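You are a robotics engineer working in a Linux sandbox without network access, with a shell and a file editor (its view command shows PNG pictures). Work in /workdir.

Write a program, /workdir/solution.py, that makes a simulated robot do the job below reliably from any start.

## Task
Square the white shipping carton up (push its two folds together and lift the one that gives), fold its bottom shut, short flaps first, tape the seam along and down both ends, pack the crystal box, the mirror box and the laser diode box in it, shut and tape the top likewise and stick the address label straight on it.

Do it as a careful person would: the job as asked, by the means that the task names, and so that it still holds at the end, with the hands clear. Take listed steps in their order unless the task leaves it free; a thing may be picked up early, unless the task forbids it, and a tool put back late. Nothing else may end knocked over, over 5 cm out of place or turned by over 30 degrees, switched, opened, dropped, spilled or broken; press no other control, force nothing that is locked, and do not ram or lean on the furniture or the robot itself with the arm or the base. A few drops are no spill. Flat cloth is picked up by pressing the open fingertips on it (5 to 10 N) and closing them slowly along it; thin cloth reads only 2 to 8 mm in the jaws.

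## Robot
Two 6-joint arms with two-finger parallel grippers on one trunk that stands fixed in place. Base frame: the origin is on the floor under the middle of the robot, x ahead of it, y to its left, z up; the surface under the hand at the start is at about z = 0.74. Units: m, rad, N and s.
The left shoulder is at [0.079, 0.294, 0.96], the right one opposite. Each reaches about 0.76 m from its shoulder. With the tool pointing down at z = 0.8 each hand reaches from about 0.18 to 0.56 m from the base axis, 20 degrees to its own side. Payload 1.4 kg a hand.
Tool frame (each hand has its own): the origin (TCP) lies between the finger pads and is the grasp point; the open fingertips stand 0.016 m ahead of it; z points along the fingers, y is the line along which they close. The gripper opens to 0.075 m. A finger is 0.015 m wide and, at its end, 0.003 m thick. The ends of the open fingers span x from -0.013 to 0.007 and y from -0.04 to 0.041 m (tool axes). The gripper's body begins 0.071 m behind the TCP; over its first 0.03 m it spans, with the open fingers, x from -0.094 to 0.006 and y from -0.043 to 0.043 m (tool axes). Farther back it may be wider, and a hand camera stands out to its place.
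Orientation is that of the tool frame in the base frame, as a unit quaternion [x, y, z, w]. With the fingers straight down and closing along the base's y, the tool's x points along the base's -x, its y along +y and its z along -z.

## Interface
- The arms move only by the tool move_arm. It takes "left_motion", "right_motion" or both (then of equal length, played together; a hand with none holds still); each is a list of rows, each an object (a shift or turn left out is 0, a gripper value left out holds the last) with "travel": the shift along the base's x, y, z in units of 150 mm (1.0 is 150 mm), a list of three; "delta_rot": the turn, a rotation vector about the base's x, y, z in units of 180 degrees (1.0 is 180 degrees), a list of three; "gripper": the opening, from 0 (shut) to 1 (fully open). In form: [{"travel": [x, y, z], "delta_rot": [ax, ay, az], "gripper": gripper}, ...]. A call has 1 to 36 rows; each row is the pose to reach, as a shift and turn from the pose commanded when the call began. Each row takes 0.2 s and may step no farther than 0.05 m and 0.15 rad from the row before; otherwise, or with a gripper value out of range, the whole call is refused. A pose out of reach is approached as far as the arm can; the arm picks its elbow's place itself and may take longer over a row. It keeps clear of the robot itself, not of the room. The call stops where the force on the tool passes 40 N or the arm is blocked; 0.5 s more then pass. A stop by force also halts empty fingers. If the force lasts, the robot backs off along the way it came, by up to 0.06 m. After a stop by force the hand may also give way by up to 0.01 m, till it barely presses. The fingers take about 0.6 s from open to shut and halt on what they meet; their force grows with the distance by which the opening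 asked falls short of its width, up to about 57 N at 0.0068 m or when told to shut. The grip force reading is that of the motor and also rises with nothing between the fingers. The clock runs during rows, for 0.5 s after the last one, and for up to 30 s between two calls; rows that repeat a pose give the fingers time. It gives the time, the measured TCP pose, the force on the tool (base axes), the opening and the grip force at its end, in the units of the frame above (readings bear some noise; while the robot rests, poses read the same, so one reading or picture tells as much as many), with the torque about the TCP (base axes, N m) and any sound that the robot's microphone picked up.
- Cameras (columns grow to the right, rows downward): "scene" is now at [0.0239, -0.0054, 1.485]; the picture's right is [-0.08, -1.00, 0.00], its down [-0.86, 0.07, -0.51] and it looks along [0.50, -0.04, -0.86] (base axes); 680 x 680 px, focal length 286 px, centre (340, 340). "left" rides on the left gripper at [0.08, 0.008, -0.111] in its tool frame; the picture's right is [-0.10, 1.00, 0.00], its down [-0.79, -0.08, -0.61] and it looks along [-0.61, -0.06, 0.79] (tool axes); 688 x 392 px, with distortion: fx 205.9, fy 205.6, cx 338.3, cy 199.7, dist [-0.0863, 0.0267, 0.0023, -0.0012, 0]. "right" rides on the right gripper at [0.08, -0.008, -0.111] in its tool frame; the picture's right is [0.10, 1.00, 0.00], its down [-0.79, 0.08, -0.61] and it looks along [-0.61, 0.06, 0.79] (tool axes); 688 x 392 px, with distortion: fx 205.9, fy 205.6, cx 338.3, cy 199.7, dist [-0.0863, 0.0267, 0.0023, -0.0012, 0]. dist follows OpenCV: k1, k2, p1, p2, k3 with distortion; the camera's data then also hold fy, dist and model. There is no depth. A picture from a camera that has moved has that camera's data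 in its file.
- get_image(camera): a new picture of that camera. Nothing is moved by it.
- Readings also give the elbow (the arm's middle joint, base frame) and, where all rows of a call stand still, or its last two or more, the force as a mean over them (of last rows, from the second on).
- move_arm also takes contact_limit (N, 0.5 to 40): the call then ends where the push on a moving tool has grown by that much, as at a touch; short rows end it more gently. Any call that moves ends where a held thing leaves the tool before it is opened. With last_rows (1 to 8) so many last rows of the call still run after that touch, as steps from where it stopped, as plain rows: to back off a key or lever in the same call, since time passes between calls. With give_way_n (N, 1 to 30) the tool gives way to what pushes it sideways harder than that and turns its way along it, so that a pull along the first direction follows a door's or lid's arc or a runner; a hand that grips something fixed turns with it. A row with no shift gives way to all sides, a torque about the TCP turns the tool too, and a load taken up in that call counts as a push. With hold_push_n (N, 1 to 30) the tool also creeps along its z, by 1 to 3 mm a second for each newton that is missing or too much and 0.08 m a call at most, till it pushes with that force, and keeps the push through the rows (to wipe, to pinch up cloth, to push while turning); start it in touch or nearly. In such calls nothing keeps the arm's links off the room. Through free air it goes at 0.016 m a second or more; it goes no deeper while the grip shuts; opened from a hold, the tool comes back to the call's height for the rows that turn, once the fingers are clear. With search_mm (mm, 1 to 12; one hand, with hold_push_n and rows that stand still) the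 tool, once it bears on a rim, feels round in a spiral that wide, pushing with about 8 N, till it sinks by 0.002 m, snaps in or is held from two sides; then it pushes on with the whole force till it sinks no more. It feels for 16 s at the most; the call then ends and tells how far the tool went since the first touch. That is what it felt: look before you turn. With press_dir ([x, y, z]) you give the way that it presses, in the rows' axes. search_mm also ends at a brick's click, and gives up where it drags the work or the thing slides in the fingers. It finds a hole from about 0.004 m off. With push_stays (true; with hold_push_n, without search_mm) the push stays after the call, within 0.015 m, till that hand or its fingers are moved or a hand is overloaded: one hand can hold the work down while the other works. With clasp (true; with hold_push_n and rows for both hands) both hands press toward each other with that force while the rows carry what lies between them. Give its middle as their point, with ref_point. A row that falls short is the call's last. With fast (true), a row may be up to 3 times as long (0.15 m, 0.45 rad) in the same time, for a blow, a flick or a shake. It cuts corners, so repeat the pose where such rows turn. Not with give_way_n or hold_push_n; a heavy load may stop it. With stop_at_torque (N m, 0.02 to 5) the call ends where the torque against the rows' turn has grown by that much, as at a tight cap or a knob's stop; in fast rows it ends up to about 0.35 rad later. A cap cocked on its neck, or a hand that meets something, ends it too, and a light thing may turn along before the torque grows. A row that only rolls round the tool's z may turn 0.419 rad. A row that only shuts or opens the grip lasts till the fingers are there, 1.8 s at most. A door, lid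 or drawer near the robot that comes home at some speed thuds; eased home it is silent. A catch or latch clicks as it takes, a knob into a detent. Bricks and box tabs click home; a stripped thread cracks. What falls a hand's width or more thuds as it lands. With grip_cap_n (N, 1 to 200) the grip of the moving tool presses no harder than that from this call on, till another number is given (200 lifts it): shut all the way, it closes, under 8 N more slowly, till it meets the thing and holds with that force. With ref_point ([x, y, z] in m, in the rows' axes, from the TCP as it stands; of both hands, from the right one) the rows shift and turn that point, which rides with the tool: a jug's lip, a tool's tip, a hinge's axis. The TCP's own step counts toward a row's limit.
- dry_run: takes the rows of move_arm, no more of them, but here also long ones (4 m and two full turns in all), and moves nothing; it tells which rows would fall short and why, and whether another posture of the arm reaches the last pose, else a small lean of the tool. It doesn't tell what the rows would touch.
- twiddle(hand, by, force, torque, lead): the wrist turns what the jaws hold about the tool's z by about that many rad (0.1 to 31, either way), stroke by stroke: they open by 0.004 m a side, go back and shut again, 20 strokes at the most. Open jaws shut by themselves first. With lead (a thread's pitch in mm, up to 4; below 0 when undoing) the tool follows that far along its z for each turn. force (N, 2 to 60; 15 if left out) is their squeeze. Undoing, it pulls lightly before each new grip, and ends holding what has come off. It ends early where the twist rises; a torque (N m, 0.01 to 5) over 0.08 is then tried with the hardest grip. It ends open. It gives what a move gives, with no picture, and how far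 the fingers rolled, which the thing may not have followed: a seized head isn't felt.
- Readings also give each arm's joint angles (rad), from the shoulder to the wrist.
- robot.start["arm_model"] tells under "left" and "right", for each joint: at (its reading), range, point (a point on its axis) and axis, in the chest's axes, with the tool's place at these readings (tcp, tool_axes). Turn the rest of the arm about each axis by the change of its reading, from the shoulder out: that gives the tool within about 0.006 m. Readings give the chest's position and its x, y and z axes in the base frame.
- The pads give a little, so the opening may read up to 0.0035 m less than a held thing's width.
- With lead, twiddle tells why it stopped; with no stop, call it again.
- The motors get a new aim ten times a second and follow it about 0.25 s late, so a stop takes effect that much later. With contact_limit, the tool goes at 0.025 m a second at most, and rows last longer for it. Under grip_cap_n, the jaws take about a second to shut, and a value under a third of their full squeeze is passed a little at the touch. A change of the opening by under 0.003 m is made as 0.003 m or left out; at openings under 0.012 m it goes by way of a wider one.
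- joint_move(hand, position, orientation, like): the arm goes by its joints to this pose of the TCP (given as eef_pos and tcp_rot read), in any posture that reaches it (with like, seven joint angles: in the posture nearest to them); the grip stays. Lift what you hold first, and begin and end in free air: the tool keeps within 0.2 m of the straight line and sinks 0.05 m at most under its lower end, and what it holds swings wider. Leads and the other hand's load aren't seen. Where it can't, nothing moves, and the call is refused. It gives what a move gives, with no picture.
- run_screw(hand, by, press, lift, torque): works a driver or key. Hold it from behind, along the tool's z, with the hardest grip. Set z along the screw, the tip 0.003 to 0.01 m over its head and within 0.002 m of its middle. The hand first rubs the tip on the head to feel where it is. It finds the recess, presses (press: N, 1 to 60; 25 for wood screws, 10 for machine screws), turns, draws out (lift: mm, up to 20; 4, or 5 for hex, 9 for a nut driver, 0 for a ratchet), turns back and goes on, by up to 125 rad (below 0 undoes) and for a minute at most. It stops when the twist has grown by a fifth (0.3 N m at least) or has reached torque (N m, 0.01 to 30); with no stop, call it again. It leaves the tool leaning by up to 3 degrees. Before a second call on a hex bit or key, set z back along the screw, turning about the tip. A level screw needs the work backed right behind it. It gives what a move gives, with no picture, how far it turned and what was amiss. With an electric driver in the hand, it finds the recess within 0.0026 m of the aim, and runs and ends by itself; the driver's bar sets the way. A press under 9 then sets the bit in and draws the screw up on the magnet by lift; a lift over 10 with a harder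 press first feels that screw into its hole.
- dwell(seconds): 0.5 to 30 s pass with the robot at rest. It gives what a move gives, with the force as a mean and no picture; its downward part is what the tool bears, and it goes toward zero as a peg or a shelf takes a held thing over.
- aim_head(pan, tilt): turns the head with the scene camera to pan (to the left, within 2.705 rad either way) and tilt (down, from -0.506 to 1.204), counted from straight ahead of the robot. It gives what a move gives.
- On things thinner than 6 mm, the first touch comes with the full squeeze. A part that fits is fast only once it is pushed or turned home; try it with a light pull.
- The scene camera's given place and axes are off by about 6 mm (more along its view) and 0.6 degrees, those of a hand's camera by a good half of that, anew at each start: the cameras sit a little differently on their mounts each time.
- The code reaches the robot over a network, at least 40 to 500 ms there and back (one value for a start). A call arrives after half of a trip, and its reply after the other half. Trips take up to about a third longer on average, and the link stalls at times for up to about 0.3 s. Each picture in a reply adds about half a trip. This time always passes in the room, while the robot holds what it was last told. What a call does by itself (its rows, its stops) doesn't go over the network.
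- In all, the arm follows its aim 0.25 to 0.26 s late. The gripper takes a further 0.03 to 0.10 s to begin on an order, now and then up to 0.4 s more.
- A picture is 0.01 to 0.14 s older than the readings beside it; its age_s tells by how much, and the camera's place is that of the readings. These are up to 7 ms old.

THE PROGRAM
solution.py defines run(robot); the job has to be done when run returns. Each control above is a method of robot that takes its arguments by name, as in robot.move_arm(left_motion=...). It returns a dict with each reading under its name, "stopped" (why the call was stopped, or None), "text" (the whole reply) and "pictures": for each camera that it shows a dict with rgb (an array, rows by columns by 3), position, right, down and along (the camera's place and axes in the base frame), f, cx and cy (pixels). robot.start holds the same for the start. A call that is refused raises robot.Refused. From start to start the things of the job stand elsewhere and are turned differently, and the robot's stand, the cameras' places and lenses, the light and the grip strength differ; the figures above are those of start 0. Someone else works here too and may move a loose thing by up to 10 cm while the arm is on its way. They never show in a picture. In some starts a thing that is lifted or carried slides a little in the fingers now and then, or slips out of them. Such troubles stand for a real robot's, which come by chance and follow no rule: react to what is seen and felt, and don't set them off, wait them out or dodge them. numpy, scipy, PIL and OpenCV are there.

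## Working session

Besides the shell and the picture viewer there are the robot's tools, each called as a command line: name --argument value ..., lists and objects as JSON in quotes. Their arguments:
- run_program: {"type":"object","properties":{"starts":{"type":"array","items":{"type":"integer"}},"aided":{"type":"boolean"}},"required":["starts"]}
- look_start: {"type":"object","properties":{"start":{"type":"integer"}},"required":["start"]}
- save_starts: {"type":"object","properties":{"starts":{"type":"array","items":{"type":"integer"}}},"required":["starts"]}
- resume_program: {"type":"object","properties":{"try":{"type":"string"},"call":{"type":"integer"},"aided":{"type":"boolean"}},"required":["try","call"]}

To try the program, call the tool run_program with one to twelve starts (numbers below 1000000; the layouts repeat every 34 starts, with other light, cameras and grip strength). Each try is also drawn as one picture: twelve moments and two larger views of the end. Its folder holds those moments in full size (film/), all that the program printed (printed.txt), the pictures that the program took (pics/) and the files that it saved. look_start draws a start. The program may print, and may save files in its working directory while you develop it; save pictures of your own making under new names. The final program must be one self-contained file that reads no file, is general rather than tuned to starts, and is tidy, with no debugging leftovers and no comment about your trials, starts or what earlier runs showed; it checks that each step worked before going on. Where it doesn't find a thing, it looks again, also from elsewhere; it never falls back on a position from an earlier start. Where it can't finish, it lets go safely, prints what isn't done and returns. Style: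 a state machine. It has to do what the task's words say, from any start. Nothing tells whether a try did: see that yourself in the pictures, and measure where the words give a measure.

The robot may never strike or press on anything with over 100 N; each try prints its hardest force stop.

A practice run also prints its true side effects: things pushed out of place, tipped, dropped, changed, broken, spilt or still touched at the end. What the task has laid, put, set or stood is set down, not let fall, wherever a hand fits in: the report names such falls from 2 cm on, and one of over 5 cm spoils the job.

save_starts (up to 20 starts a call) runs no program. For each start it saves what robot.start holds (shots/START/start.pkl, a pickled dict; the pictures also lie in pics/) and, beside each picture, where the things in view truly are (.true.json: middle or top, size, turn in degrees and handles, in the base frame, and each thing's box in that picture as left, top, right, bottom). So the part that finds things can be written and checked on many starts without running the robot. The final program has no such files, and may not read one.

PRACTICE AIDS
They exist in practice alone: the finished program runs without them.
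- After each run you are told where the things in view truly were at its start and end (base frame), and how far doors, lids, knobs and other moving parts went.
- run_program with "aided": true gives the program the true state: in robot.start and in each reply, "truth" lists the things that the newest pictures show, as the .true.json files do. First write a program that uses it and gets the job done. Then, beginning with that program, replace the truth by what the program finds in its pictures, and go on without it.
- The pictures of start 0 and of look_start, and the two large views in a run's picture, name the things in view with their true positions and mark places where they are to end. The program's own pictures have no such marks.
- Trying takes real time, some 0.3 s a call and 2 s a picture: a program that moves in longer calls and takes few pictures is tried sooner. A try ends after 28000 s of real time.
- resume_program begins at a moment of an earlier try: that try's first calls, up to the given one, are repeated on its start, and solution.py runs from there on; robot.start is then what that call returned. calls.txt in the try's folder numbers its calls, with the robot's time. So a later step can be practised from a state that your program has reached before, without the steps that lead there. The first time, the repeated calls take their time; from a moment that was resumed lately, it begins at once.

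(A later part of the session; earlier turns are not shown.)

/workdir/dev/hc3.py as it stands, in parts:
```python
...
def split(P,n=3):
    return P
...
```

View /tmp/t.png

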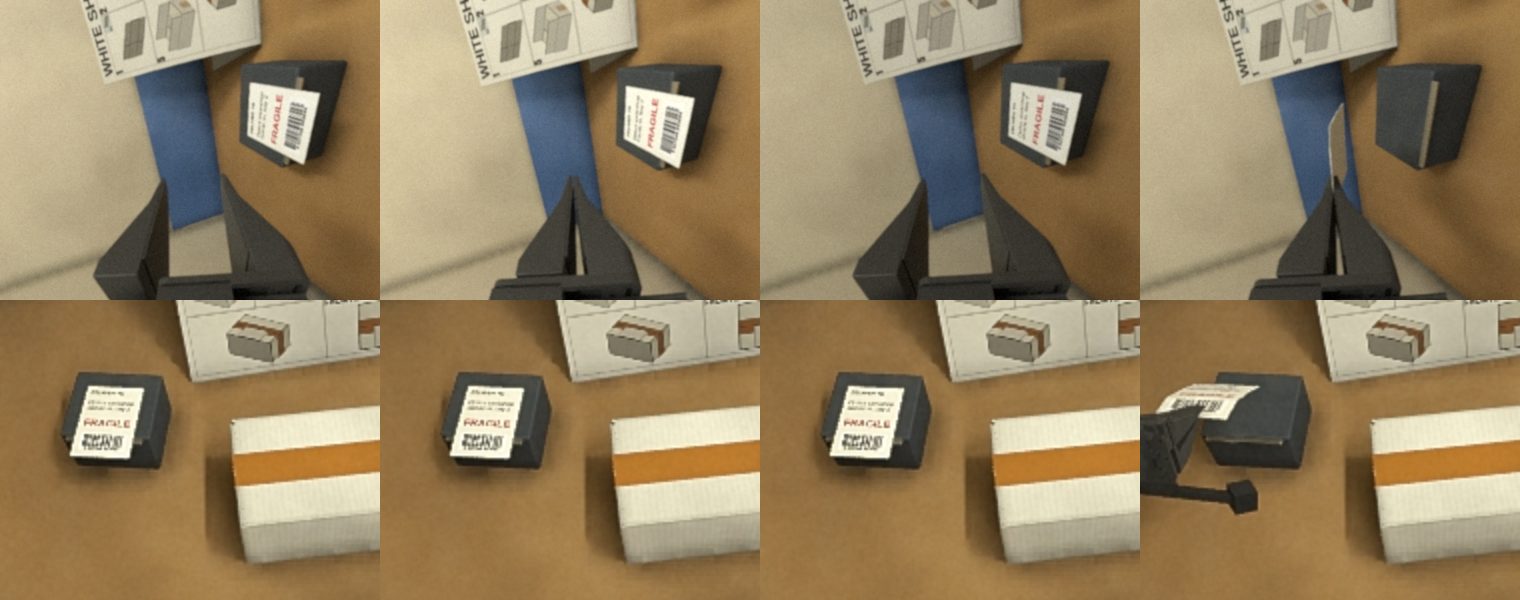

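run_program --starts '[235,236,237,238,239,240,241,242]'

```text
start 235: the program ran to its end; ended at 1355 s after 695 calls; force stops 0; side effects: none; picture: runs/174_start235/film.png
truly, at the start (base frame, m): white shipping carton middle [0.372, -0.02, 0.742], turned -74.0 degrees; crystal box middle [0.357, 0.35, 0.757], turned 121.0 degrees; white shipping carton inside top [0.329, -0.032, 0.818], turned -74.0 degrees; mirror box middle [0.576, 0.301, 0.757], turned 22.0 degrees; laser diode box middle [0.265, 0.233, 0.755], turned 53.0 degrees; address label middle [0.427, 0.201, 0.815], turned -77.0 degrees; white shipping carton left bottom flap middle [0.281, -0.009, 0.748], turned to 0.0 degrees (shut 90.0, open 0.0); white shipping carton front bottom flap middle [0.286, -0.044, 0.742], turned to 0.0 degrees (shut 90.0, open 0.0); white shipping carton left wall middle [0.362, 0.014, 0.748], turned to 2.0 degrees (shut 90.0, open 0.0); label feeder middle [0.453, 0.207, 0.777], turned -77.0 degrees; white shipping carton back bottom flap middle [0.326, -0.188, 0.751], turned to 0.0 degrees (shut 90.0, open 0.0); white shipping carton left top flap middle [0.444, 0.037, 0.748], turned to 0.0 degrees (shut 90.0, open 0.0); white shipping carton front top flap middle [0.457, 0.004, 0.742], turned to 0.0 degrees (shut 90.0, open 0.0); white shipping carton back wall middle [0.412, -0.164, 0.751], turned to 178.0 degrees (shut 90.0, open 0.0); white shipping carton back top flap middle [0.498, -0.141, 0.751], turned to 0.0 degrees (shut 90.0, open 0.0); red tape gun middle [0.389, -0.364, 0.769], turned 5.0 degrees
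truly, at the end (base frame, m): white shipping carton middle [0.519, -0.14, 0.792], turned -97.0 degrees; address label middle [0.47, -0.135, 0.845], turned 174.0 degrees; label feeder middle [0.452, 0.207, 0.777], turned -77.0 degrees; red tape gun middle [0.39, -0.367, 0.769], turned 3.0 degrees; white shipping carton right wall middle [0.429, -0.243, 0.792], turned to 89.1 degrees (shut 90.0, open 0.0); white shipping carton right top flap middle [0.433, -0.205, 0.839], turned to 89.8 degrees (shut 90.0, open 0.0); white shipping carton back top flap middle [0.404, -0.128, 0.843], turned to 90.1 degrees (shut 90.0, open 0.0); white shipping carton back wall middle [0.367, -0.123, 0.792], turned to 90.9 degrees (shut 90.0, open 0.0)
truly, parts that move: white shipping carton left bottom flap turns from 90 (shut) to 0 (open) degrees: 0 at the start, -0.4 to 95.1 on the way, 89.7 at the end; white shipping carton front bottom flap turns from 90 (shut) to 0 (open) degrees: 0 at the start, -8.2 to 90.3 on the way, 90 at the end; white shipping carton left wall turns from 90 (shut) to 0 (open) degrees: 2 at the start, 2 to 135 on the way, 89.1 at the end; white shipping carton back bottom flap turns from 90 (shut) to 0 (open) degrees: 0 at the start, -20.8 to 90.3 on the way, 90 at the end; white shipping carton left top flap turns from 90 (shut) to 0 (open) degrees: 0 at the start, 0 to 99.4 on the way, 89.8 at the end; white shipping carton front top flap turns from 90 (shut) to 0 (open) degrees: 0 at the start, -10.9 to 90.3 on the way, 90.1 at the end; white shipping carton back wall turns from 90 (shut) to 0 (open) degrees: 178 at the start, 45 to 178 on the way, 90.9 at the end; white shipping carton back top flap turns from 90 (shut) to 0 (open) degrees: 0 at the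 start, -20.5 to 90.3 on the way, 90.1 at the end
tape: the arm was stopped (stopped in row 27 (right hand): the held thing left the tool; the commanded pose is now the measured one)
The job is done.

start 236: the program ran to its end; ended at 1324 s after 687 calls; force stops 0; side effects: none; picture: runs/174_start236/film.png
truly, at the start (base frame, m): white shipping carton middle [0.475, -0.126, 0.742], turned -88.0 degrees; crystal box middle [0.407, 0.086, 0.757], turned -82.0 degrees; white shipping carton inside top [0.43, -0.127, 0.818], turned -88.0 degrees; mirror box middle [0.447, 0.204, 0.757], turned 65.0 degrees; laser diode box middle [0.315, 0.112, 0.755], turned 7.0 degrees; address label middle [0.569, 0.141, 0.815], turned -126.0 degrees; white shipping carton left bottom flap middle [0.389, -0.094, 0.748], turned to 0.0 degrees (shut 90.0, open 0.0); white shipping carton front bottom flap middle [0.386, -0.129, 0.742], turned to 0.0 degrees (shut 90.0, open 0.0); white shipping carton back bottom flap middle [0.391, -0.279, 0.751], turned to 0.0 degrees (shut 90.0, open 0.0); white shipping carton left wall middle [0.474, -0.091, 0.748], turned to 2.0 degrees (shut 90.0, open 0.0); white shipping carton back wall middle [0.48, -0.276, 0.751], turned to 178.0 degrees (shut 90.0, open 0.0); label feeder middle [0.59, 0.126, 0.777], turned -126.0 degrees; white shipping carton left top flap middle [0.559, -0.088, 0.748], turned to 0.0 degrees (shut 90.0, open 0.0); white shipping carton front top flap middle [0.564, -0.123, 0.742], turned to 0.0 degrees (shut 90.0, open 0.0); white shipping carton back top flap middle [0.569, -0.273, 0.751], turned to 0.0 degrees (shut 90.0, open 0.0)
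truly, at the end (base frame, m): white shipping carton middle [0.518, -0.146, 0.792], turned -95.0 degrees; address label middle [0.468, -0.142, 0.845], turned 175.0 degrees; white shipping carton right wall middle [0.431, -0.251, 0.792], turned to 89.5 degrees (shut 90.0, open 0.0); white shipping carton right top flap middle [0.435, -0.213, 0.839], turned to 89.8 degrees (shut 90.0, open 0.0); red tape gun middle [0.531, -0.502, 0.769], turned 13.0 degrees; white shipping carton back top flap middle [0.403, -0.136, 0.843], turned to 90.1 degrees (shut 90.0, open 0.0); white shipping carton back wall middle [0.365, -0.133, 0.792], turned to 90.5 degrees (shut 90.0, open 0.0)
truly, parts that move: white shipping carton left bottom flap turns from 90 (shut) to 0 (open) degrees: 0 at the start, -0.4 to 97.1 on the way, 89.7 at the end; white shipping carton front bottom flap turns from 90 (shut) to 0 (open) degrees: 0 at the start, -1.1 to 90.3 on the way, 90 at the end; white shipping carton back bottom flap turns from 90 (shut) to 0 (open) degrees: 0 at the start, -21.1 to 90.3 on the way, 90 at the end; white shipping carton left wall turns from 90 (shut) to 0 (open) degrees: 2 at the start, 2 to 135 on the way, 89.5 at the end; white shipping carton back wall turns from 90 (shut) to 0 (open) degrees: 178 at the start, 45 to 178 on the way, 90.5 at the end; white shipping carton left top flap turns from 90 (shut) to 0 (open) degrees: 0 at the start, 0 to 100.3 on the way, 89.8 at the end; white shipping carton front top flap turns from 90 (shut) to 0 (open) degrees: 0 at the start, -9.9 to 90.3 on the way, 90.2 at the end; white shipping carton back top flap turns from 90 (shut) to 0 (open) degrees: 0 at the start, -20.8 to 90.3 on the way, 90.1 at the end
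pack: the crystal box is not in the fingers
The job is done.

start 237: the program ran to its end; ended at 1238 s after 655 calls; force stops 1, the hardest at 40 N; side effects: none; picture: runs/174_start237/film.png
truly, at the start (base frame, m): crystal box middle [0.469, -0.038, 0.757], turned -64.0 degrees; white shipping carton inside top [0.355, -0.165, 0.818], turned -160.0 degrees; mirror box middle [0.407, 0.016, 0.757], turned 141.0 degrees; laser diode box middle [0.551, 0.163, 0.755], turned 34.0 degrees; address label middle [0.615, -0.052, 0.815], turned -114.0 degrees; white shipping carton left wall middle [0.404, -0.195, 0.748], turned to 2.0 degrees (shut 90.0, open 0.0); white shipping carton front bottom flap middle [0.34, -0.123, 0.742], turned to 0.0 degrees (shut 90.0, open 0.0); white shipping carton left bottom flap middle [0.374, -0.115, 0.748], turned to 0.0 degrees (shut 90.0, open 0.0); white shipping carton back wall middle [0.23, -0.258, 0.751], turned to 178.0 degrees (shut 90.0, open 0.0); white shipping carton left top flap middle [0.433, -0.274, 0.748], turned to 0.0 degrees (shut 90.0, open 0.0); white shipping carton front top flap middle [0.401, -0.29, 0.742], turned to 0.0 degrees (shut 90.0, open 0.0); white shipping carton back bottom flap middle [0.199, -0.175, 0.751], turned to 0.0 degrees (shut 90.0, open 0.0); white shipping carton back top flap middle [0.261, -0.342, 0.751], turned to 0.0 degrees (shut 90.0, open 0.0); white shipping carton right bottom flap middle [0.168, -0.191, 0.744], turned to -0.0 degrees (shut 90.0, open 0.0); red tape gun middle [0.175, -0.482, 0.769], turned -16.0 degrees; label feeder middle [0.639, -0.063, 0.777], turned -114.0 degrees
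truly, at the end (base frame, m): white shipping carton middle [0.308, -0.072, 0.792], turned 91.0 degrees; crystal box middle [0.667, 0.196, 0.757], turned -124.0 degrees; mirror box middle [0.466, 0.102, 0.757], turned 90.0 degrees; laser diode box middle [0.551, 0.163, 0.755], turned 34.0 degrees; address label middle [0.615, -0.052, 0.815], turned -114.0 degrees; red tape gun middle [0.228, -0.548, 0.769], turned -130.0 degrees; white shipping carton right top flap middle [0.383, 0.041, 0.877], turned to -0.0 degrees (shut 90.0, open 0.0); white shipping carton right wall middle [0.384, 0.041, 0.792], turned to 89.8 degrees (shut 90.0, open 0.0); white shipping carton left top flap middle [0.386, -0.182, 0.877], turned to 0.1 degrees (shut 90.0, open 0.0); leaflet middle [0.54, -0.514, 0.873], turned -135.0 degrees; white shipping carton front top flap middle [0.307, -0.072, 0.881], turned to -0.6 degrees (shut 90.0, open 0.0); white shipping carton left wall middle [0.386, -0.182, 0.792], turned to 89.8 degrees (shut 90.0, open 0.0); white shipping carton right bottom flap middle [0.384, 0.003, 0.746], turned to 89.9 degrees (shut 90.0, open 0.0); white shipping carton back top flap middle [0.46, -0.07, 0.881], turned to 1.7 degrees (shut 90.0, open 0.0)
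truly, parts that move: white shipping carton left wall turns from 90 (shut) to 0 (open) degrees: 2 at the start, 2 to 135 on the way, 89.8 at the end; white shipping carton front bottom flap turns from 90 (shut) to 0 (open) degrees: 0 at the start, -5.5 to 90.3 on the way, 90.2 at the end; white shipping carton left bottom flap turns from 90 (shut) to 0 (open) degrees: 0 at the start, -0.1 to 99.3 on the way, 89.9 at the end; white shipping carton back wall turns from 90 (shut) to 0 (open) degrees: 178 at the start, 45 to 178 on the way, 90.2 at the end; white shipping carton left top flap turns from 90 (shut) to 0 (open) degrees: 0 at the start, 0 to 0.1 on the way, 0.1 at the end; white shipping carton front top flap turns from 90 (shut) to 0 (open) degrees: 0 at the start, -9.5 to 4.8 on the way, -0.6 at the end; white shipping carton back bottom flap turns from 90 (shut) to 0 (open) degrees: 0 at the start, -21.6 to 90.3 on the way, 90.2 at the end; white shipping carton back top flap turns from 90 (shut) to 0 (open) degrees: 0 at the start, -20.9 to 10.7 on the way, 1.7 at the end
square_up: the arm was stopped (stopped in row 9 (left hand): the force on the tool passed its limit at 40 N (the readings are from after the stop); the commanded pose is now the measured one)
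tape: the tape gun had to be dragged within reach
tape: the tape gun is no longer where it was
pack: the left hand cannot reach there
pack: the left hand cannot reach there
pack: the left hand cannot reach there
pack: the left hand cannot reach there
pack: the left hand cannot reach there
pack: the left hand cannot reach there
pack: the left hand cannot reach there
pack: the left hand cannot reach there
pack: the left hand cannot reach there
pack: the left hand cannot reach there
pack: the left hand cannot reach there
Not done: pack (top) and all that follows it.

start 238: the program ran to its end; ended at 717 s after 389 calls; force stops 0; side effects: none; picture: runs/174_start238/film.png
truly, at the start (base frame, m): white shipping carton middle [0.437, -0.125, 0.742], turned -103.0 degrees; crystal box middle [0.468, 0.185, 0.757], turned 37.0 degrees; white shipping carton inside top [0.394, -0.115, 0.818], turned -103.0 degrees; mirror box middle [0.447, 0.085, 0.757], turned 26.0 degrees; laser diode box middle [0.326, 0.143, 0.755], turned 22.0 degrees; address label middle [0.585, 0.142, 0.815], turned -89.0 degrees; white shipping carton front bottom flap middle [0.35, -0.105, 0.742], turned to 0.0 degrees (shut 90.0, open 0.0); white shipping carton left bottom flap middle [0.362, -0.071, 0.748], turned to 0.0 degrees (shut 90.0, open 0.0); white shipping carton back bottom flap middle [0.316, -0.251, 0.751], turned to 0.0 degrees (shut 90.0, open 0.0); white shipping carton left wall middle [0.445, -0.091, 0.748], turned to 2.0 degrees (shut 90.0, open 0.0); label feeder middle [0.611, 0.143, 0.777], turned -89.0 degrees; white shipping carton back wall middle [0.403, -0.271, 0.751], turned to 178.0 degrees (shut 90.0, open 0.0); white shipping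 carton left top flap middle [0.528, -0.11, 0.748], turned to 0.0 degrees (shut 90.0, open 0.0); white shipping carton front top flap middle [0.524, -0.145, 0.742], turned to 0.0 degrees (shut 90.0, open 0.0); white shipping carton back top flap middle [0.49, -0.291, 0.751], turned to 0.0 degrees (shut 90.0, open 0.0)
truly, at the end (base frame, m): white shipping carton middle [0.335, -0.057, 0.866], turned -89.0 degrees; crystal box middle [0.468, 0.185, 0.757], turned 37.0 degrees; mirror box middle [0.392, 0.293, 0.757], turned -25.0 degrees; laser diode box middle [0.35, 0.153, 0.755], turned 89.0 degrees; address label middle [0.585, 0.142, 0.815], turned -89.0 degrees; white shipping carton left wall middle [0.411, 0.056, 0.866], turned to 89.9 degrees (shut 90.0, open 0.0); red tape gun middle [0.499, -0.501, 0.789], turned 111.0 degrees; white shipping carton left bottom flap middle [0.411, 0.018, 0.915], turned to 87.1 degrees (shut 90.0, open 0.0); white shipping carton left top flap middle [0.411, 0.055, 0.782], turned to 1.1 degrees (shut 90.0, open 0.0); white shipping carton front bottom flap middle [0.365, -0.057, 0.941], turned to 51.9 degrees (shut 90.0, open 0.0); white shipping carton right wall middle [0.413, -0.168, 0.866], turned to 89.9 degrees (shut 90.0, open 0.0); white shipping carton right bottom flap middle [0.413, -0.13, 0.915], turned to 87.1 degrees (shut 90.0, open 0.0); white shipping carton back bottom flap middle [0.459, -0.056, 0.941], turned to 51.9 degrees (shut 90.0, open 0.0); white shipping carton right top flap middle [0.413, -0.169, 0.782], turned to -0.9 degrees (shut 90.0, open 0.0); white shipping carton front top flap middle [0.335, -0.057, 0.778], turned to 0.6 degrees (shut 90.0, open 0.0)
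truly, parts that move: white shipping carton front bottom flap turns from 90 (shut) to 0 (open) degrees: 0 at the start, -9.4 to 90.3 on the way, 51.9 at the end; white shipping carton left bottom flap turns from 90 (shut) to 0 (open) degrees: 0 at the start, 0 to 97.6 on the way, 87.1 at the end; white shipping carton back bottom flap turns from 90 (shut) to 0 (open) degrees: 0 at the start, -21.6 to 90.3 on the way, 51.9 at the end; white shipping carton left wall turns from 90 (shut) to 0 (open) degrees: 2 at the start, 2 to 135 on the way, 89.9 at the end; white shipping carton back wall turns from 90 (shut) to 0 (open) degrees: 178 at the start, 45 to 178 on the way, 90.1 at the end; white shipping carton left top flap turns from 90 (shut) to 0 (open) degrees: 0 at the start, 0 to 1.3 on the way, 1.1 at the end; white shipping carton front top flap turns from 90 (shut) to 0 (open) degrees: 0 at the start, 0 to 3.1 on the way, 0.6 at the end; white shipping carton back top flap turns from 90 (shut) to 0 (open) degrees: 0 at the start, -1 to 2 on the way, -0 at the end
tape: the arm was stopped (stopped in row 29 (right hand): the held thing left the tool; the commanded pose is now the measured one)
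tape: something is in the way to the tape gun
tape: something is in the way to the tape gun
tape: something is in the way to the tape gun
tape: something is in the way to the tape gun
tape: something is in the way to the tape gun
tape: something is in the way to the tape gun
tape: something is in the way to the tape gun
tape: something is in the way to the tape gun
tape: something is in the way to the tape gun
tape: something is in the way to the tape gun
Not done: tape (bottom) and all that follows it.

start 239: the program ran to its end; ended at 1404 s after 727 calls; force stops 0; side effects: none; picture: runs/174_start239/film.png
truly, at the start (base frame, m): white shipping carton middle [0.477, -0.109, 0.742], turned -76.0 degrees; crystal box middle [0.322, 0.25, 0.757], turned 158.0 degrees; white shipping carton inside top [0.434, -0.12, 0.818], turned -76.0 degrees; mirror box middle [0.473, 0.154, 0.757], turned 129.0 degrees; laser diode box middle [0.307, 0.017, 0.755], turned 83.0 degrees; address label middle [0.586, 0.11, 0.815], turned -108.0 degrees; white shipping carton left bottom flap middle [0.386, -0.096, 0.748], turned to 0.0 degrees (shut 90.0, open 0.0); white shipping carton front bottom flap middle [0.391, -0.131, 0.742], turned to 0.0 degrees (shut 90.0, open 0.0); white shipping carton left wall middle [0.468, -0.075, 0.748], turned to 2.0 degrees (shut 90.0, open 0.0); white shipping carton back bottom flap middle [0.427, -0.276, 0.751], turned to 0.0 degrees (shut 90.0, open 0.0); label feeder middle [0.61, 0.102, 0.777], turned -108.0 degrees; white shipping carton back wall middle [0.513, -0.254, 0.751], turned to 178.0 degrees (shut 90.0, open 0.0); white shipping carton left top flap middle [0.551, -0.054, 0.748], turned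 to 0.0 degrees (shut 90.0, open 0.0); white shipping carton front top flap middle [0.563, -0.087, 0.742], turned to 0.0 degrees (shut 90.0, open 0.0); white shipping carton back top flap middle [0.599, -0.233, 0.751], turned to 0.0 degrees (shut 90.0, open 0.0); red tape gun middle [0.472, -0.453, 0.769], turned 19.0 degrees
truly, at the end (base frame, m): white shipping carton middle [0.517, -0.146, 0.792], turned -96.0 degrees; address label middle [0.471, -0.145, 0.845], turned 176.0 degrees; red tape gun middle [0.469, -0.453, 0.769], turned 17.0 degrees; white shipping carton right wall middle [0.429, -0.251, 0.792], turned to 89.1 degrees (shut 90.0, open 0.0); white shipping carton right top flap middle [0.432, -0.213, 0.839], turned to 89.9 degrees (shut 90.0, open 0.0); white shipping carton back top flap middle [0.402, -0.136, 0.843], turned to 90.2 degrees (shut 90.0, open 0.0); white shipping carton back wall middle [0.364, -0.133, 0.792], turned to 90.9 degrees (shut 90.0, open 0.0)
truly, parts that move: white shipping carton left bottom flap turns from 90 (shut) to 0 (open) degrees: 0 at the start, -0.1 to 95.6 on the way, 89.7 at the end; white shipping carton front bottom flap turns from 90 (shut) to 0 (open) degrees: 0 at the start, -1.4 to 90.3 on the way, 90 at the end; white shipping carton left wall turns from 90 (shut) to 0 (open) degrees: 2 at the start, 2 to 135 on the way, 89.1 at the end; white shipping carton back bottom flap turns from 90 (shut) to 0 (open) degrees: 0 at the start, -21.1 to 90.3 on the way, 90 at the end; white shipping carton back wall turns from 90 (shut) to 0 (open) degrees: 178 at the start, 45 to 178 on the way, 90.9 at the end; white shipping carton left top flap turns from 90 (shut) to 0 (open) degrees: 0 at the start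, -1.2 to 100.8 on the way, 89.9 at the end; white shipping carton front top flap turns from 90 (shut) to 0 (open) degrees: 0 at the start, -11.6 to 90.3 on the way, 90.2 at the end; white shipping carton back top flap turns from 90 (shut) to 0 (open) degrees: 0 at the start, -20 to 90.3 on the way, 90.2 at the end
make_room: the arm was stopped (stopped in row 3 (left hand): the held thing left the tool; the commanded pose is now the measured one)
tape: the arm was stopped (stopped in row 31 (right hand): the held thing left the tool; the commanded pose is now the measured one)
tape: the arm was stopped (stopped in row 25 (right hand): the held thing left the tool; the commanded pose is now the measured one)
The job is done.

start 240: the program ran to its end; ended at 1617 s after 738 calls; force stops 0; side effects: none; picture: runs/174_start240/film.png
truly, at the start (base frame, m): crystal box middle [0.487, 0.108, 0.757], turned 2.0 degrees; white shipping carton inside top [0.414, -0.269, 0.818], turned -132.0 degrees; mirror box middle [0.476, -0.053, 0.757], turned -175.0 degrees; laser diode box middle [0.346, -0.086, 0.755], turned -66.0 degrees; address label middle [0.57, -0.101, 0.815], turned -139.0 degrees; white shipping carton back bottom flap middle [0.281, -0.351, 0.751], turned to 0.0 degrees (shut 90.0, open 0.0); white shipping carton front bottom flap middle [0.382, -0.239, 0.742], turned to 0.0 degrees (shut 90.0, open 0.0); white shipping carton left bottom flap middle [0.408, -0.216, 0.748], turned to 0.0 degrees (shut 90.0, open 0.0); white shipping carton right bottom flap middle [0.261, -0.379, 0.744], turned to -0.0 degrees (shut 90.0, open 0.0); white shipping carton back wall middle [0.347, -0.41, 0.751], turned to 178.0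 degrees (shut 90.0, open 0.0); white shipping carton left wall middle [0.471, -0.273, 0.748], turned to 2.0 degrees (shut 90.0, open 0.0); white shipping carton back top flap middle [0.413, -0.47, 0.751], turned to 0.0 degrees (shut 90.0, open 0.0); white shipping carton front top flap middle [0.514, -0.358, 0.742], turned to 0.0 degrees (shut 90.0, open 0.0); white shipping carton left top flap middle [0.534, -0.329, 0.748], turned to 0.0 degrees (shut 90.0, open 0.0); label feeder middle [0.587, -0.12, 0.777], turned -139.0 degrees; leaflet middle [0.446, -0.637, 0.873], turned -136.0 degrees
truly, at the end (base frame, m): white shipping carton middle [0.448, -0.143, 0.792], turned -95.0 degrees; address label middle [0.397, -0.147, 0.845], turned 176.0 degrees; red tape gun middle [0.011, -0.537, 0.769], turned -25.0 degrees; leaflet middle [0.446, -0.637, 0.873], turned -136.0 degrees; white shipping carton right wall middle [0.362, -0.25, 0.792], turned to 89.1 degrees (shut 90.0, open 0.0); white shipping carton right top flap middle [0.364, -0.211, 0.839], turned to 89.8 degrees (shut 90.0, open 0.0); white shipping carton back top flap middle [0.332, -0.136, 0.843], turned to 90.1 degrees (shut 90.0, open 0.0); white shipping carton back wall middle [0.294, -0.133, 0.792], turned to 90.9 degrees (shut 90.0, open 0.0); white shipping carton left wall middle [0.38, -0.027, 0.792], turned to 89.1 degrees (shut 90.0, open 0.0); white shipping carton front top flap middle [0.41, -0.14, 0.843], turned to 90.1 degrees (shut 90.0, open 0.0); white shipping carton left top flap middle [0.378, -0.065, 0.839], turned to 89.8 degrees (shut 90.0, open 0.0)
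truly, parts that move: white shipping carton back bottom flap turns from 90 (shut) to 0 (open) degrees: 0 at the start, -22.2 to 90.3 on the way, 90 at the end; white shipping carton front bottom flap turns from 90 (shut) to 0 (open) degrees: 0 at the start, -1.3 to 90.3 on the way, 90 at the end; white shipping carton left bottom flap turns from 90 (shut) to 0 (open) degrees: 0 at the start, -0.1 to 101 on the way, 89.7 at the end; white shipping carton right bottom flap turns from 90 (shut) to 0 (open) degrees: -0 at the start, -0 to 105.6 on the way, 89.7 at the end; white shipping carton back wall turns from 90 (shut) to 0 (open) degrees: 178 at the start, 45 to 178 on the way, 90.9 at the end; white shipping carton left wall turns from 90 (shut) to 0 (open) degrees: 2 at the start, 2 to 135 on the way, 89.1 at the end; white shipping carton back top flap turns from 90 (shut) to 0 (open) degrees: 0 at the start, -35.6 to 90.3 on the way, 90.1 at the end; white shipping carton front top flap turns from 90 (shut) to 0 (open) degrees: 0 at the start, -10.7 to 90.3 on the way, 90.1 at the end
tip_over: the carton has slipped from between the hands
The job is done.

start 241: the program ran to its end; ended at 1323 s after 644 calls; force stops 0; side effects: none; picture: runs/174_start241/film.png
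truly, at the start (base frame, m): white shipping carton middle [0.501, -0.087, 0.742], turned -95.0 degrees; crystal box middle [0.417, 0.199, 0.757], turned -83.0 degrees; white shipping carton inside top [0.456, -0.083, 0.818], turned -95.0 degrees; mirror box middle [0.514, 0.112, 0.757], turned -53.0 degrees; laser diode box middle [0.465, 0.287, 0.755], turned -76.0 degrees; address label middle [0.655, 0.12, 0.815], turned -90.0 degrees; white shipping carton front bottom flap middle [0.412, -0.079, 0.742], turned to 0.0 degrees (shut 90.0, open 0.0); white shipping carton left bottom flap middle [0.419, -0.045, 0.748], turned to 0.0 degrees (shut 90.0, open 0.0); white shipping carton back bottom flap middle [0.4, -0.229, 0.751], turned to 0.0 degrees (shut 90.0, open 0.0); white shipping carton left wall middle [0.504, -0.052, 0.748], turned to 2.0 degrees (shut 90.0, open 0.0); white shipping carton back wall middle [0.488, -0.236, 0.751], turned to 178.0 degrees (shut 90.0, open 0.0); white shipping carton left top flap middle [0.588, -0.059, 0.748], turned to 0.0 degrees (shut 90.0, open 0.0); white shipping carton front top flap middle [0.589, -0.094, 0.742], turned to 0.0 degrees (shut 90.0, open 0.0); white shipping carton back top flap middle [0.577, -0.243, 0.751], turned to 0.0 degrees (shut 90.0, open 0.0)
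truly, at the end (base frame, m): white shipping carton middle [0.517, -0.142, 0.792], turned -95.0 degrees; address label middle [0.469, -0.138, 0.845], turned 176.0 degrees; white shipping carton right wall middle [0.43, -0.248, 0.792], turned to 89.0 degrees (shut 90.0, open 0.0); white shipping carton right top flap middle [0.433, -0.21, 0.839], turned to 89.8 degrees (shut 90.0, open 0.0); white shipping carton back top flap middle [0.402, -0.134, 0.843], turned to 90.1 degrees (shut 90.0, open 0.0); red tape gun middle [0.549, -0.482, 0.769], turned 9.0 degrees; white shipping carton back wall middle [0.364, -0.13, 0.792], turned to 91.0 degrees (shut 90.0, open 0.0); white shipping carton left wall middle [0.451, -0.025, 0.792], turned to 89.0 degrees (shut 90.0, open 0.0)
truly, parts that move: white shipping carton front bottom flap turns from 90 (shut) to 0 (open) degrees: 0 at the start, -7.2 to 90.3 on the way, 90 at the end; white shipping carton left bottom flap turns from 90 (shut) to 0 (open) degrees: 0 at the start, 0 to 94 on the way, 89.7 at the end; white shipping carton back bottom flap turns from 90 (shut) to 0 (open) degrees: 0 at the start, -19.9 to 90.3 on the way, 90 at the end; white shipping carton left wall turns from 90 (shut) to 0 (open) degrees: 2 at the start, 2 to 135 on the way, 89 at the end; white shipping carton back wall turns from 90 (shut) to 0 (open) degrees: 178 at the start, 45 to 178 on the way, 91 at the end; white shipping carton left top flap turns from 90 (shut) to 0 (open) degrees: 0 at the start, -2.4 to 101.8 on the way, 89.8 at the end; white shipping carton front top flap turns from 90 (shut) to 0 (open) degrees: 0 at the start, -8.8 to 90.3 on the way, 90.1 at the end; white shipping carton back top flap turns from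 90 (shut) to 0 (open) degrees: 0 at the start, -32.6 to 90.3 on the way, 90.1 at the end
The job is done.

start 242: the program ran to its end; ended at 1335 s after 679 calls; force stops 0; side effects: none; picture: runs/174_start242/film.png
truly, at the start (base frame, m): crystal box middle [0.371, 0.115, 0.757], turned -167.0 degrees; white shipping carton inside top [0.453, -0.094, 0.818], turned -100.0 degrees; mirror box middle [0.28, -0.001, 0.757], turned -119.0 degrees; laser diode box middle [0.464, 0.254, 0.755], turned -8.0 degrees; address label middle [0.523, 0.136, 0.815], turned -103.0 degrees; label feeder middle [0.548, 0.131, 0.777], turned -103.0 degrees; white shipping carton front bottom flap middle [0.41, -0.087, 0.742], turned to 0.0 degrees (shut 90.0, open 0.0); white shipping carton left bottom flap middle [0.42, -0.053, 0.748], turned to 0.0 degrees (shut 90.0, open 0.0); white shipping carton back bottom flap middle [0.384, -0.235, 0.751], turned to 0.0 degrees (shut 90.0, open 0.0); white shipping carton left wall middle [0.503, -0.067, 0.748], turned to 2.0 degrees (shut 90.0, open 0.0); white shipping carton back wall middle [0.472, -0.25, 0.751], turned to 178.0 degrees (shut 90.0, open 0.0); white shipping carton left top flap middle [0.587, -0.082, 0.748], turned to 0.0 degrees (shut 90.0, open 0.0); white shipping carton front top flap middle [0.585, -0.117, 0.742], turned to 0.0 degrees (shut 90.0, open 0.0); white shipping carton back top flap middle [0.559, -0.265, 0.751], turned to 0.0 degrees (shut 90.0, open 0.0)
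truly, at the end (base frame, m): white shipping carton middle [0.517, -0.143, 0.792], turned -96.0 degrees; address label middle [0.469, -0.138, 0.845], turned 176.0 degrees; white shipping carton right wall middle [0.43, -0.247, 0.792], turned to 89.5 degrees (shut 90.0, open 0.0); white shipping carton right top flap middle [0.433, -0.209, 0.839], turned to 89.8 degrees (shut 90.0, open 0.0); red tape gun middle [0.528, -0.5, 0.769], turned -10.0 degrees; label feeder middle [0.548, 0.131, 0.777], turned -103.0 degrees; white shipping carton back top flap middle [0.402, -0.133, 0.843], turned to 90.1 degrees (shut 90.0, open 0.0); white shipping carton back wall middle [0.364, -0.129, 0.792], turned to 90.5 degrees (shut 90.0, open 0.0)
truly, parts that move: white shipping carton front bottom flap turns from 90 (shut) to 0 (open) degrees: 0 at the start, -10.1 to 90.3 on the way, 90 at the end; white shipping carton left bottom flap turns from 90 (shut) to 0 (open) degrees: 0 at the start, -0.4 to 96.2 on the way, 89.7 at the end; white shipping carton back bottom flap turns from 90 (shut) to 0 (open) degrees: 0 at the start, -21.9 to 90.3 on the way, 90 at the end; white shipping carton left wall turns from 90 (shut) to 0 (open) degrees: 2 at the start, 2 to 135 on the way, 89.5 at the end; white shipping carton back wall turns from 90 (shut) to 0 (open) degrees: 178 at the start, 45 to 178 on the way, 90.5 at the end; white shipping carton left top flap turns from 90 (shut) to 0 (open) degrees: 0 at the start, 0 to 99.5 on the way, 89.8 at the end; white shipping carton front top flap turns from 90 (shut) to 0 (open) degrees: 0 at the start, -10.4 to 90.3 on the way, 90.1 at the end; white shipping carton back top flap turns from 90 (shut) to 0 (open) degrees: 0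 at the start, -22.6 to 90.3 on the way, 90.1 at the end
The job is done.
```

```bash
cd /workdir && cp solution.py dev/final_3.py && python3 - <<'E'
import cv2,numpy as np,glob
num=lambda f:int(f.split('/')[-1].split('_')[0])
d='runs/174_start237/pics/'
sc=sorted(glob.glob(d+'*scene.png'),key=num)
print([num(f) for f in sc][:40]); print([num(f) for f in sorted(glob.glob(d+'*left.png'),key=num)])
pick=[sc[3]]+[f for f in sc if 40<num(f)<130][::3][:6]+[sc[-1]]
b=[cv2.putText(cv2.resize(cv2.imread(f)[150:420,150:560],None,fx=1,fy=1),str(num(f)),(5,20),0,.7,(0,0,255),2) for f in pick]
while len(b)%4: b.append(0*b[0])
cv2.imwrite('/tmp/t.png',np.vstack([np.hstack(b[i:i+4]) for i in range(0,len(b),4)]))
d='runs/174_start238/pics/'
sc=sorted(glob.glob(d+'*scene.png'),key=num); r=sorted(glob.glob(d+'*right.png'),key=num)
print([num(f) for f in sc if num(f)>250]); print([num(f) for f in r])
a=cv2.resize(cv2.imread(sc[-1])[220:416,280:624],None,fx=2,fy=2,interpolation=cv2.INTER_CUBIC)
cv2.imwrite('/tmp/u.png',np.hstack([a,cv2.imread(r[-2])]))
E
```

```text
[0, 3, 4, 5, 7, 12, 16, 17, 18, 19, 20, 49, 50, 51, 66, 67, 68, 84, 85, 87, 91, 94, 111, 128, 144, 159, 160, 177, 178, 193, 208, 209, 229, 230, 231, 245, 246, 256, 279, 290]
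[0, 22, 25, 27, 30, 32, 54, 72, 571, 586, 596, 606, 616, 626, 636, 646, 656, 666, 676, 686]
[256, 268, 269, 273, 283, 284, 288, 298, 299, 303, 313, 314, 318, 328, 329, 333, 343, 344, 348, 358, 359, 363, 373, 374, 378, 388, 389, 393, 403, 404, 408, 418, 419]
[0, 26, 29, 31, 34, 36, 81, 253, 271, 276, 286, 291, 301, 306, 316, 321, 331, 336, 346, 351, 361, 366, 376, 381, 391, 396, 406, 411, 421]
```

View /tmp/t.png

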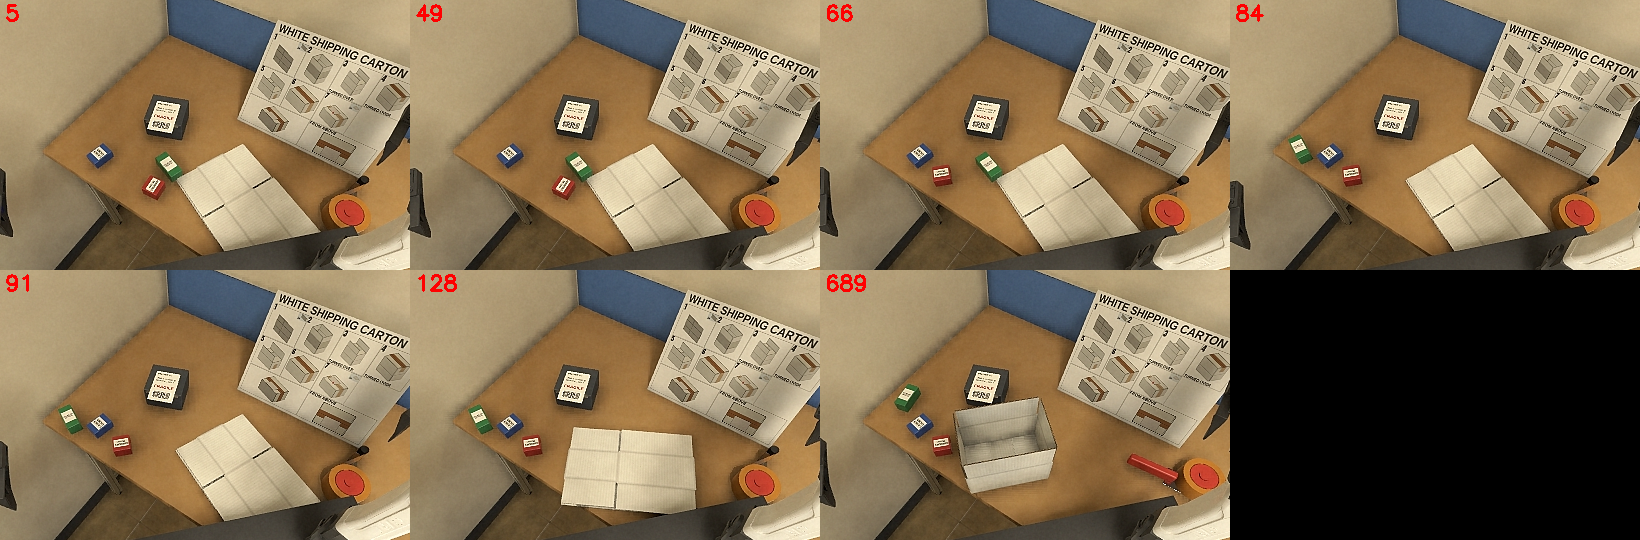

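View /tmp/u.png

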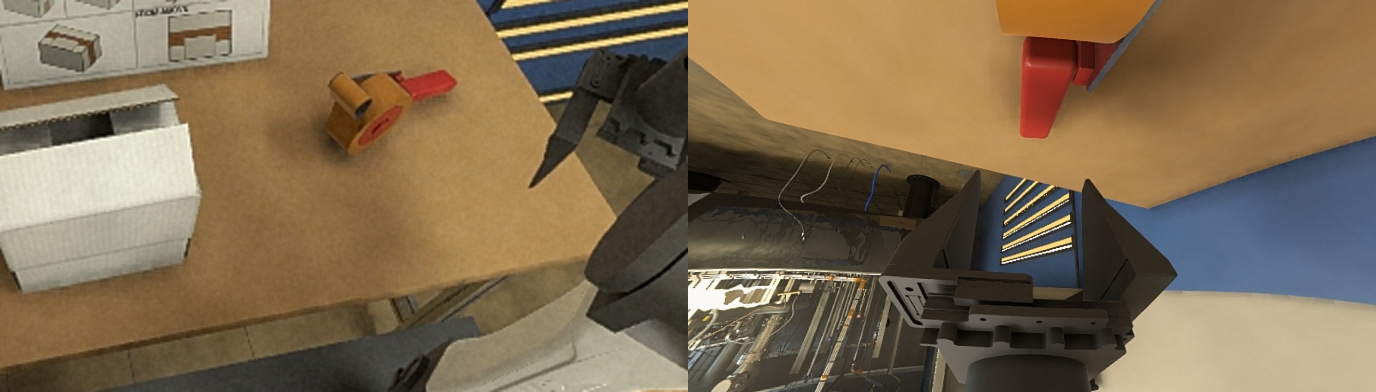

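```bash
cd /workdir && python3 - <<'E'
import cv2,numpy as np,glob
num=lambda f:int(f.split('/')[-1].split('_')[0])
d='runs/174_start237/pics/'
sc=sorted(glob.glob(d+'*scene.png'),key=num)
last=None
for f in sc:
    a=cv2.imread(f).astype(int)[230:340,150:330]; b,g,r=a[...,0],a[...,1],a[...,2]
    m=(g>1.25*r)&(g>1.25*b)&(g>40)
    if m.sum()>20:
        c=np.round(np.argwhere(m).mean(0))
        if last is None or abs(c-last).max()>3: print(num(f),c,m.sum())
        last=c
print([num(f) for f in sc if num(f)>380])
E
python3 dev/build.py stop=tape,bottom,0
```

```text
0 [ 79. 147.] 230
3 [ 87. 169.] 210
84 [71. 71.] 203
580 [49. 88.] 275
[381, 383, 387, 390, 392, 409, 410, 418, 424, 427, 464, 465, 469, 475, 481, 482, 483, 486, 492, 495, 529, 530, 534, 543, 544, 555, 556, 565, 566, 567, 568, 580, 581, 584, 589, 590, 591, 594, 599, 600, 601, 604, 609, 610, 611, 614, 619, 620, 621, 624, 629, 630, 631, 634, 639, 640, 641, 644, 649, 650, 651, 654, 659, 660, 661, 664, 669, 670, 671, 674, 679, 680, 681, 684, 689]
```

run_program --starts '[237,238]' --aided true

```text
start 237: the program ran to its end; ended at 643 s after 346 calls; force stops 2, the hardest at 40 N; side effects: none; picture: runs/175_start237/film.png
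truly, at the start (base frame, m): crystal box middle [0.469, -0.038, 0.757], turned -64.0 degrees; white shipping carton inside top [0.355, -0.165, 0.818], turned -160.0 degrees; mirror box middle [0.407, 0.016, 0.757], turned 141.0 degrees; laser diode box middle [0.551, 0.163, 0.755], turned 34.0 degrees; address label middle [0.615, -0.052, 0.815], turned -114.0 degrees; white shipping carton left wall middle [0.404, -0.195, 0.748], turned to 2.0 degrees (shut 90.0, open 0.0); white shipping carton front bottom flap middle [0.34, -0.123, 0.742], turned to 0.0 degrees (shut 90.0, open 0.0); white shipping carton left bottom flap middle [0.374, -0.115, 0.748], turned to 0.0 degrees (shut 90.0, open 0.0); white shipping carton back wall middle [0.23, -0.258, 0.751], turned to 178.0 degrees (shut 90.0, open 0.0); white shipping carton left top flap middle [0.433, -0.274, 0.748], turned to 0.0 degrees (shut 90.0, open 0.0); white shipping carton front top flap middle [0.401, -0.29, 0.742], turned to 0.0 degrees (shut 90.0, open 0.0); white shipping carton back bottom flap middle [0.199, -0.175, 0.751], turned to 0.0 degrees (shut 90.0, open 0.0); white shipping carton back top flap middle [0.261, -0.342, 0.751], turned to 0.0 degrees (shut 90.0, open 0.0); white shipping carton right bottom flap middle [0.168, -0.191, 0.744], turned to -0.0 degrees (shut 90.0, open 0.0); red tape gun middle [0.175, -0.482, 0.769], turned -16.0 degrees; label feeder middle [0.639, -0.063, 0.777], turned -114.0 degrees
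truly, at the end (base frame, m): white shipping carton middle [0.326, -0.05, 0.866], turned -96.0 degrees; crystal box middle [0.593, 0.251, 0.757], turned -69.0 degrees; white shipping carton inside top [0.402, -0.058, 0.911], turned -96.0 degrees; mirror box middle [0.469, 0.102, 0.757], turned 91.0 degrees; laser diode box middle [0.551, 0.163, 0.755], turned 34.0 degrees; address label middle [0.615, -0.052, 0.815], turned -114.0 degrees; red tape gun middle [0.175, -0.482, 0.769], turned -16.0 degrees; white shipping carton left wall middle [0.414, 0.052, 0.866], turned to 89.3 degrees (shut 90.0, open 0.0); white shipping carton left bottom flap middle [0.41, 0.014, 0.915], turned to 87.0 degrees (shut 90.0, open 0.0); leaflet middle [0.54, -0.514, 0.873], turned -135.0 degrees; white shipping carton left top flap middle [0.414, 0.052, 0.782], turned to 0.2 degrees (shut 90.0, open 0.0); white shipping carton right wall middle [0.39, -0.17, 0.866], turned to 89.3 degrees (shut 90.0, open 0.0); white shipping carton front bottom flap middle [0.352, -0.053, 0.945], turned to 44.2 degrees (shut 90.0, open 0.0); white shipping carton right bottom flap middle [0.395, -0.133, 0.915], turned to 87.6 degrees (shut 90.0, open 0.0); white shipping carton right top flap middle [0.39, -0.17, 0.782], turned to -0.0 degrees (shut 90.0, open 0.0); white shipping carton front top flap middle [0.326, -0.05, 0.778], turned to 0.7 degrees (shut 90.0, open 0.0)
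truly, parts that move: white shipping carton left wall turns from 90 (shut) to 0 (open) degrees: 2 at the start, 2 to 135 on the way, 89.3 at the end; white shipping carton front bottom flap turns from 90 (shut) to 0 (open) degrees: 0 at the start, -1.3 to 89 on the way, 44.2 at the end; white shipping carton left bottom flap turns from 90 (shut) to 0 (open) degrees: 0 at the start, 0 to 101.3 on the way, 87 at the end; white shipping carton back wall turns from 90 (shut) to 0 (open) degrees: 178 at the start, 45 to 178 on the way, 90.7 at the end; white shipping carton left top flap turns from 90 (shut) to 0 (open) degrees: 0 at the start, 0 to 0.2 on the way, 0.2 at the end; white shipping carton front top flap turns from 90 (shut) to 0 (open) degrees: 0 at the start, 0 to 4.3 on the way, 0.7 at the end; white shipping carton back bottom flap turns from 90 (shut) to 0 (open) degrees: 0 at the start, -22.4 to 90.3 on the way, 52.4 at the end; white shipping carton back top flap turns from 90 (shut) to 0 (open) degrees: 0 at the start, 0 to 1.6 on the way, 1.1 at the end
clear_gun: the tape gun is not to be seen
square_up: the arm was stopped (stopped in row 9 (left hand): the force on the tool passed its limit at 40 N (the readings are from after the stop); the commanded pose is now the measured one)
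square_up: the arm was stopped (stopped in row 9 (left hand): the force on the tool passed its limit at 40 N (the readings are from after the stop); the commanded pose is now the measured one)

start 238: the program ran to its end; ended at 414 s after 224 calls; force stops 0; side effects: none; picture: runs/175_start238/film.png
truly, at the start (base frame, m): white shipping carton middle [0.437, -0.125, 0.742], turned -103.0 degrees; crystal box middle [0.468, 0.185, 0.757], turned 37.0 degrees; white shipping carton inside top [0.394, -0.115, 0.818], turned -103.0 degrees; mirror box middle [0.447, 0.085, 0.757], turned 26.0 degrees; laser diode box middle [0.326, 0.143, 0.755], turned 22.0 degrees; address label middle [0.585, 0.142, 0.815], turned -89.0 degrees; white shipping carton front bottom flap middle [0.35, -0.105, 0.742], turned to 0.0 degrees (shut 90.0, open 0.0); white shipping carton left bottom flap middle [0.362, -0.071, 0.748], turned to 0.0 degrees (shut 90.0, open 0.0); white shipping carton back bottom flap middle [0.316, -0.251, 0.751], turned to 0.0 degrees (shut 90.0, open 0.0); white shipping carton left wall middle [0.445, -0.091, 0.748], turned to 2.0 degrees (shut 90.0, open 0.0); label feeder middle [0.611, 0.143, 0.777], turned -89.0 degrees; white shipping carton back wall middle [0.403, -0.271, 0.751], turned to 178.0 degrees (shut 90.0, open 0.0); white shipping carton left top flap middle [0.528, -0.11, 0.748], turned to 0.0 degrees (shut 90.0, open 0.0); white shipping carton front top flap middle [0.524, -0.145, 0.742], turned to 0.0 degrees (shut 90.0, open 0.0); white shipping carton back top flap middle [0.49, -0.291, 0.751], turned to 0.0 degrees (shut 90.0, open 0.0)
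truly, at the end (base frame, m): white shipping carton middle [0.334, -0.076, 0.866], turned -93.0 degrees; crystal box middle [0.468, 0.185, 0.757], turned 37.0 degrees; mirror box middle [0.393, 0.292, 0.757], turned 64.0 degrees; laser diode box middle [0.351, 0.152, 0.755], turned 88.0 degrees; address label middle [0.585, 0.142, 0.815], turned -89.0 degrees; red tape gun middle [0.382, -0.547, 0.769], turned -110.0 degrees; white shipping carton left wall middle [0.417, 0.031, 0.866], turned to 90.1 degrees (shut 90.0, open 0.0); white shipping carton left bottom flap middle [0.415, -0.007, 0.915], turned to 87.1 degrees (shut 90.0, open 0.0); white shipping carton right wall middle [0.404, -0.192, 0.866], turned to 90.1 degrees (shut 90.0, open 0.0); white shipping carton right bottom flap middle [0.406, -0.154, 0.915], turned to 86.8 degrees (shut 90.0, open 0.0); white shipping carton left top flap middle [0.417, 0.03, 0.782], turned to 1.3 degrees (shut 90.0, open 0.0); white shipping carton front bottom flap middle [0.36, -0.078, 0.945], turned to 42.7 degrees (shut 90.0, open 0.0); white shipping carton right top flap middle [0.404, -0.192, 0.782], turned to -0.1 degrees (shut 90.0, open 0.0)
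truly, parts that move: white shipping carton front bottom flap turns from 90 (shut) to 0 (open) degrees: 0 at the start, -2.2 to 84 on the way, 42.7 at the end; white shipping carton left bottom flap turns from 90 (shut) to 0 (open) degrees: 0 at the start, -0.1 to 97.3 on the way, 87.1 at the end; white shipping carton back bottom flap turns from 90 (shut) to 0 (open) degrees: 0 at the start, -21.5 to 90.3 on the way, 50.5 at the end; white shipping carton left wall turns from 90 (shut) to 0 (open) degrees: 2 at the start, 2 to 135 on the way, 90.1 at the end; white shipping carton back wall turns from 90 (shut) to 0 (open) degrees: 178 at the start, 45 to 178 on the way, 89.9 at the end; white shipping carton left top flap turns from 90 (shut) to 0 (open) degrees: 0 at the start, 0 to 1.4 on the way, 1.3 at the end; white shipping carton front top flap turns from 90 (shut) to 0 (open) degrees: 0 at the start, 0 to 3.2 on the way, 0.8 at the end; white shipping carton back top flap turns from 90 (shut) to 0 (open) degrees: 0 at the start, -0.8 to 2.9 on the way, -0.1 at the end
make_room: the arm was stopped (stopped in row 4 (left hand): the held thing left the tool; the commanded pose is now the measured one)
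make_room: the mirror box is not in the fingers
```

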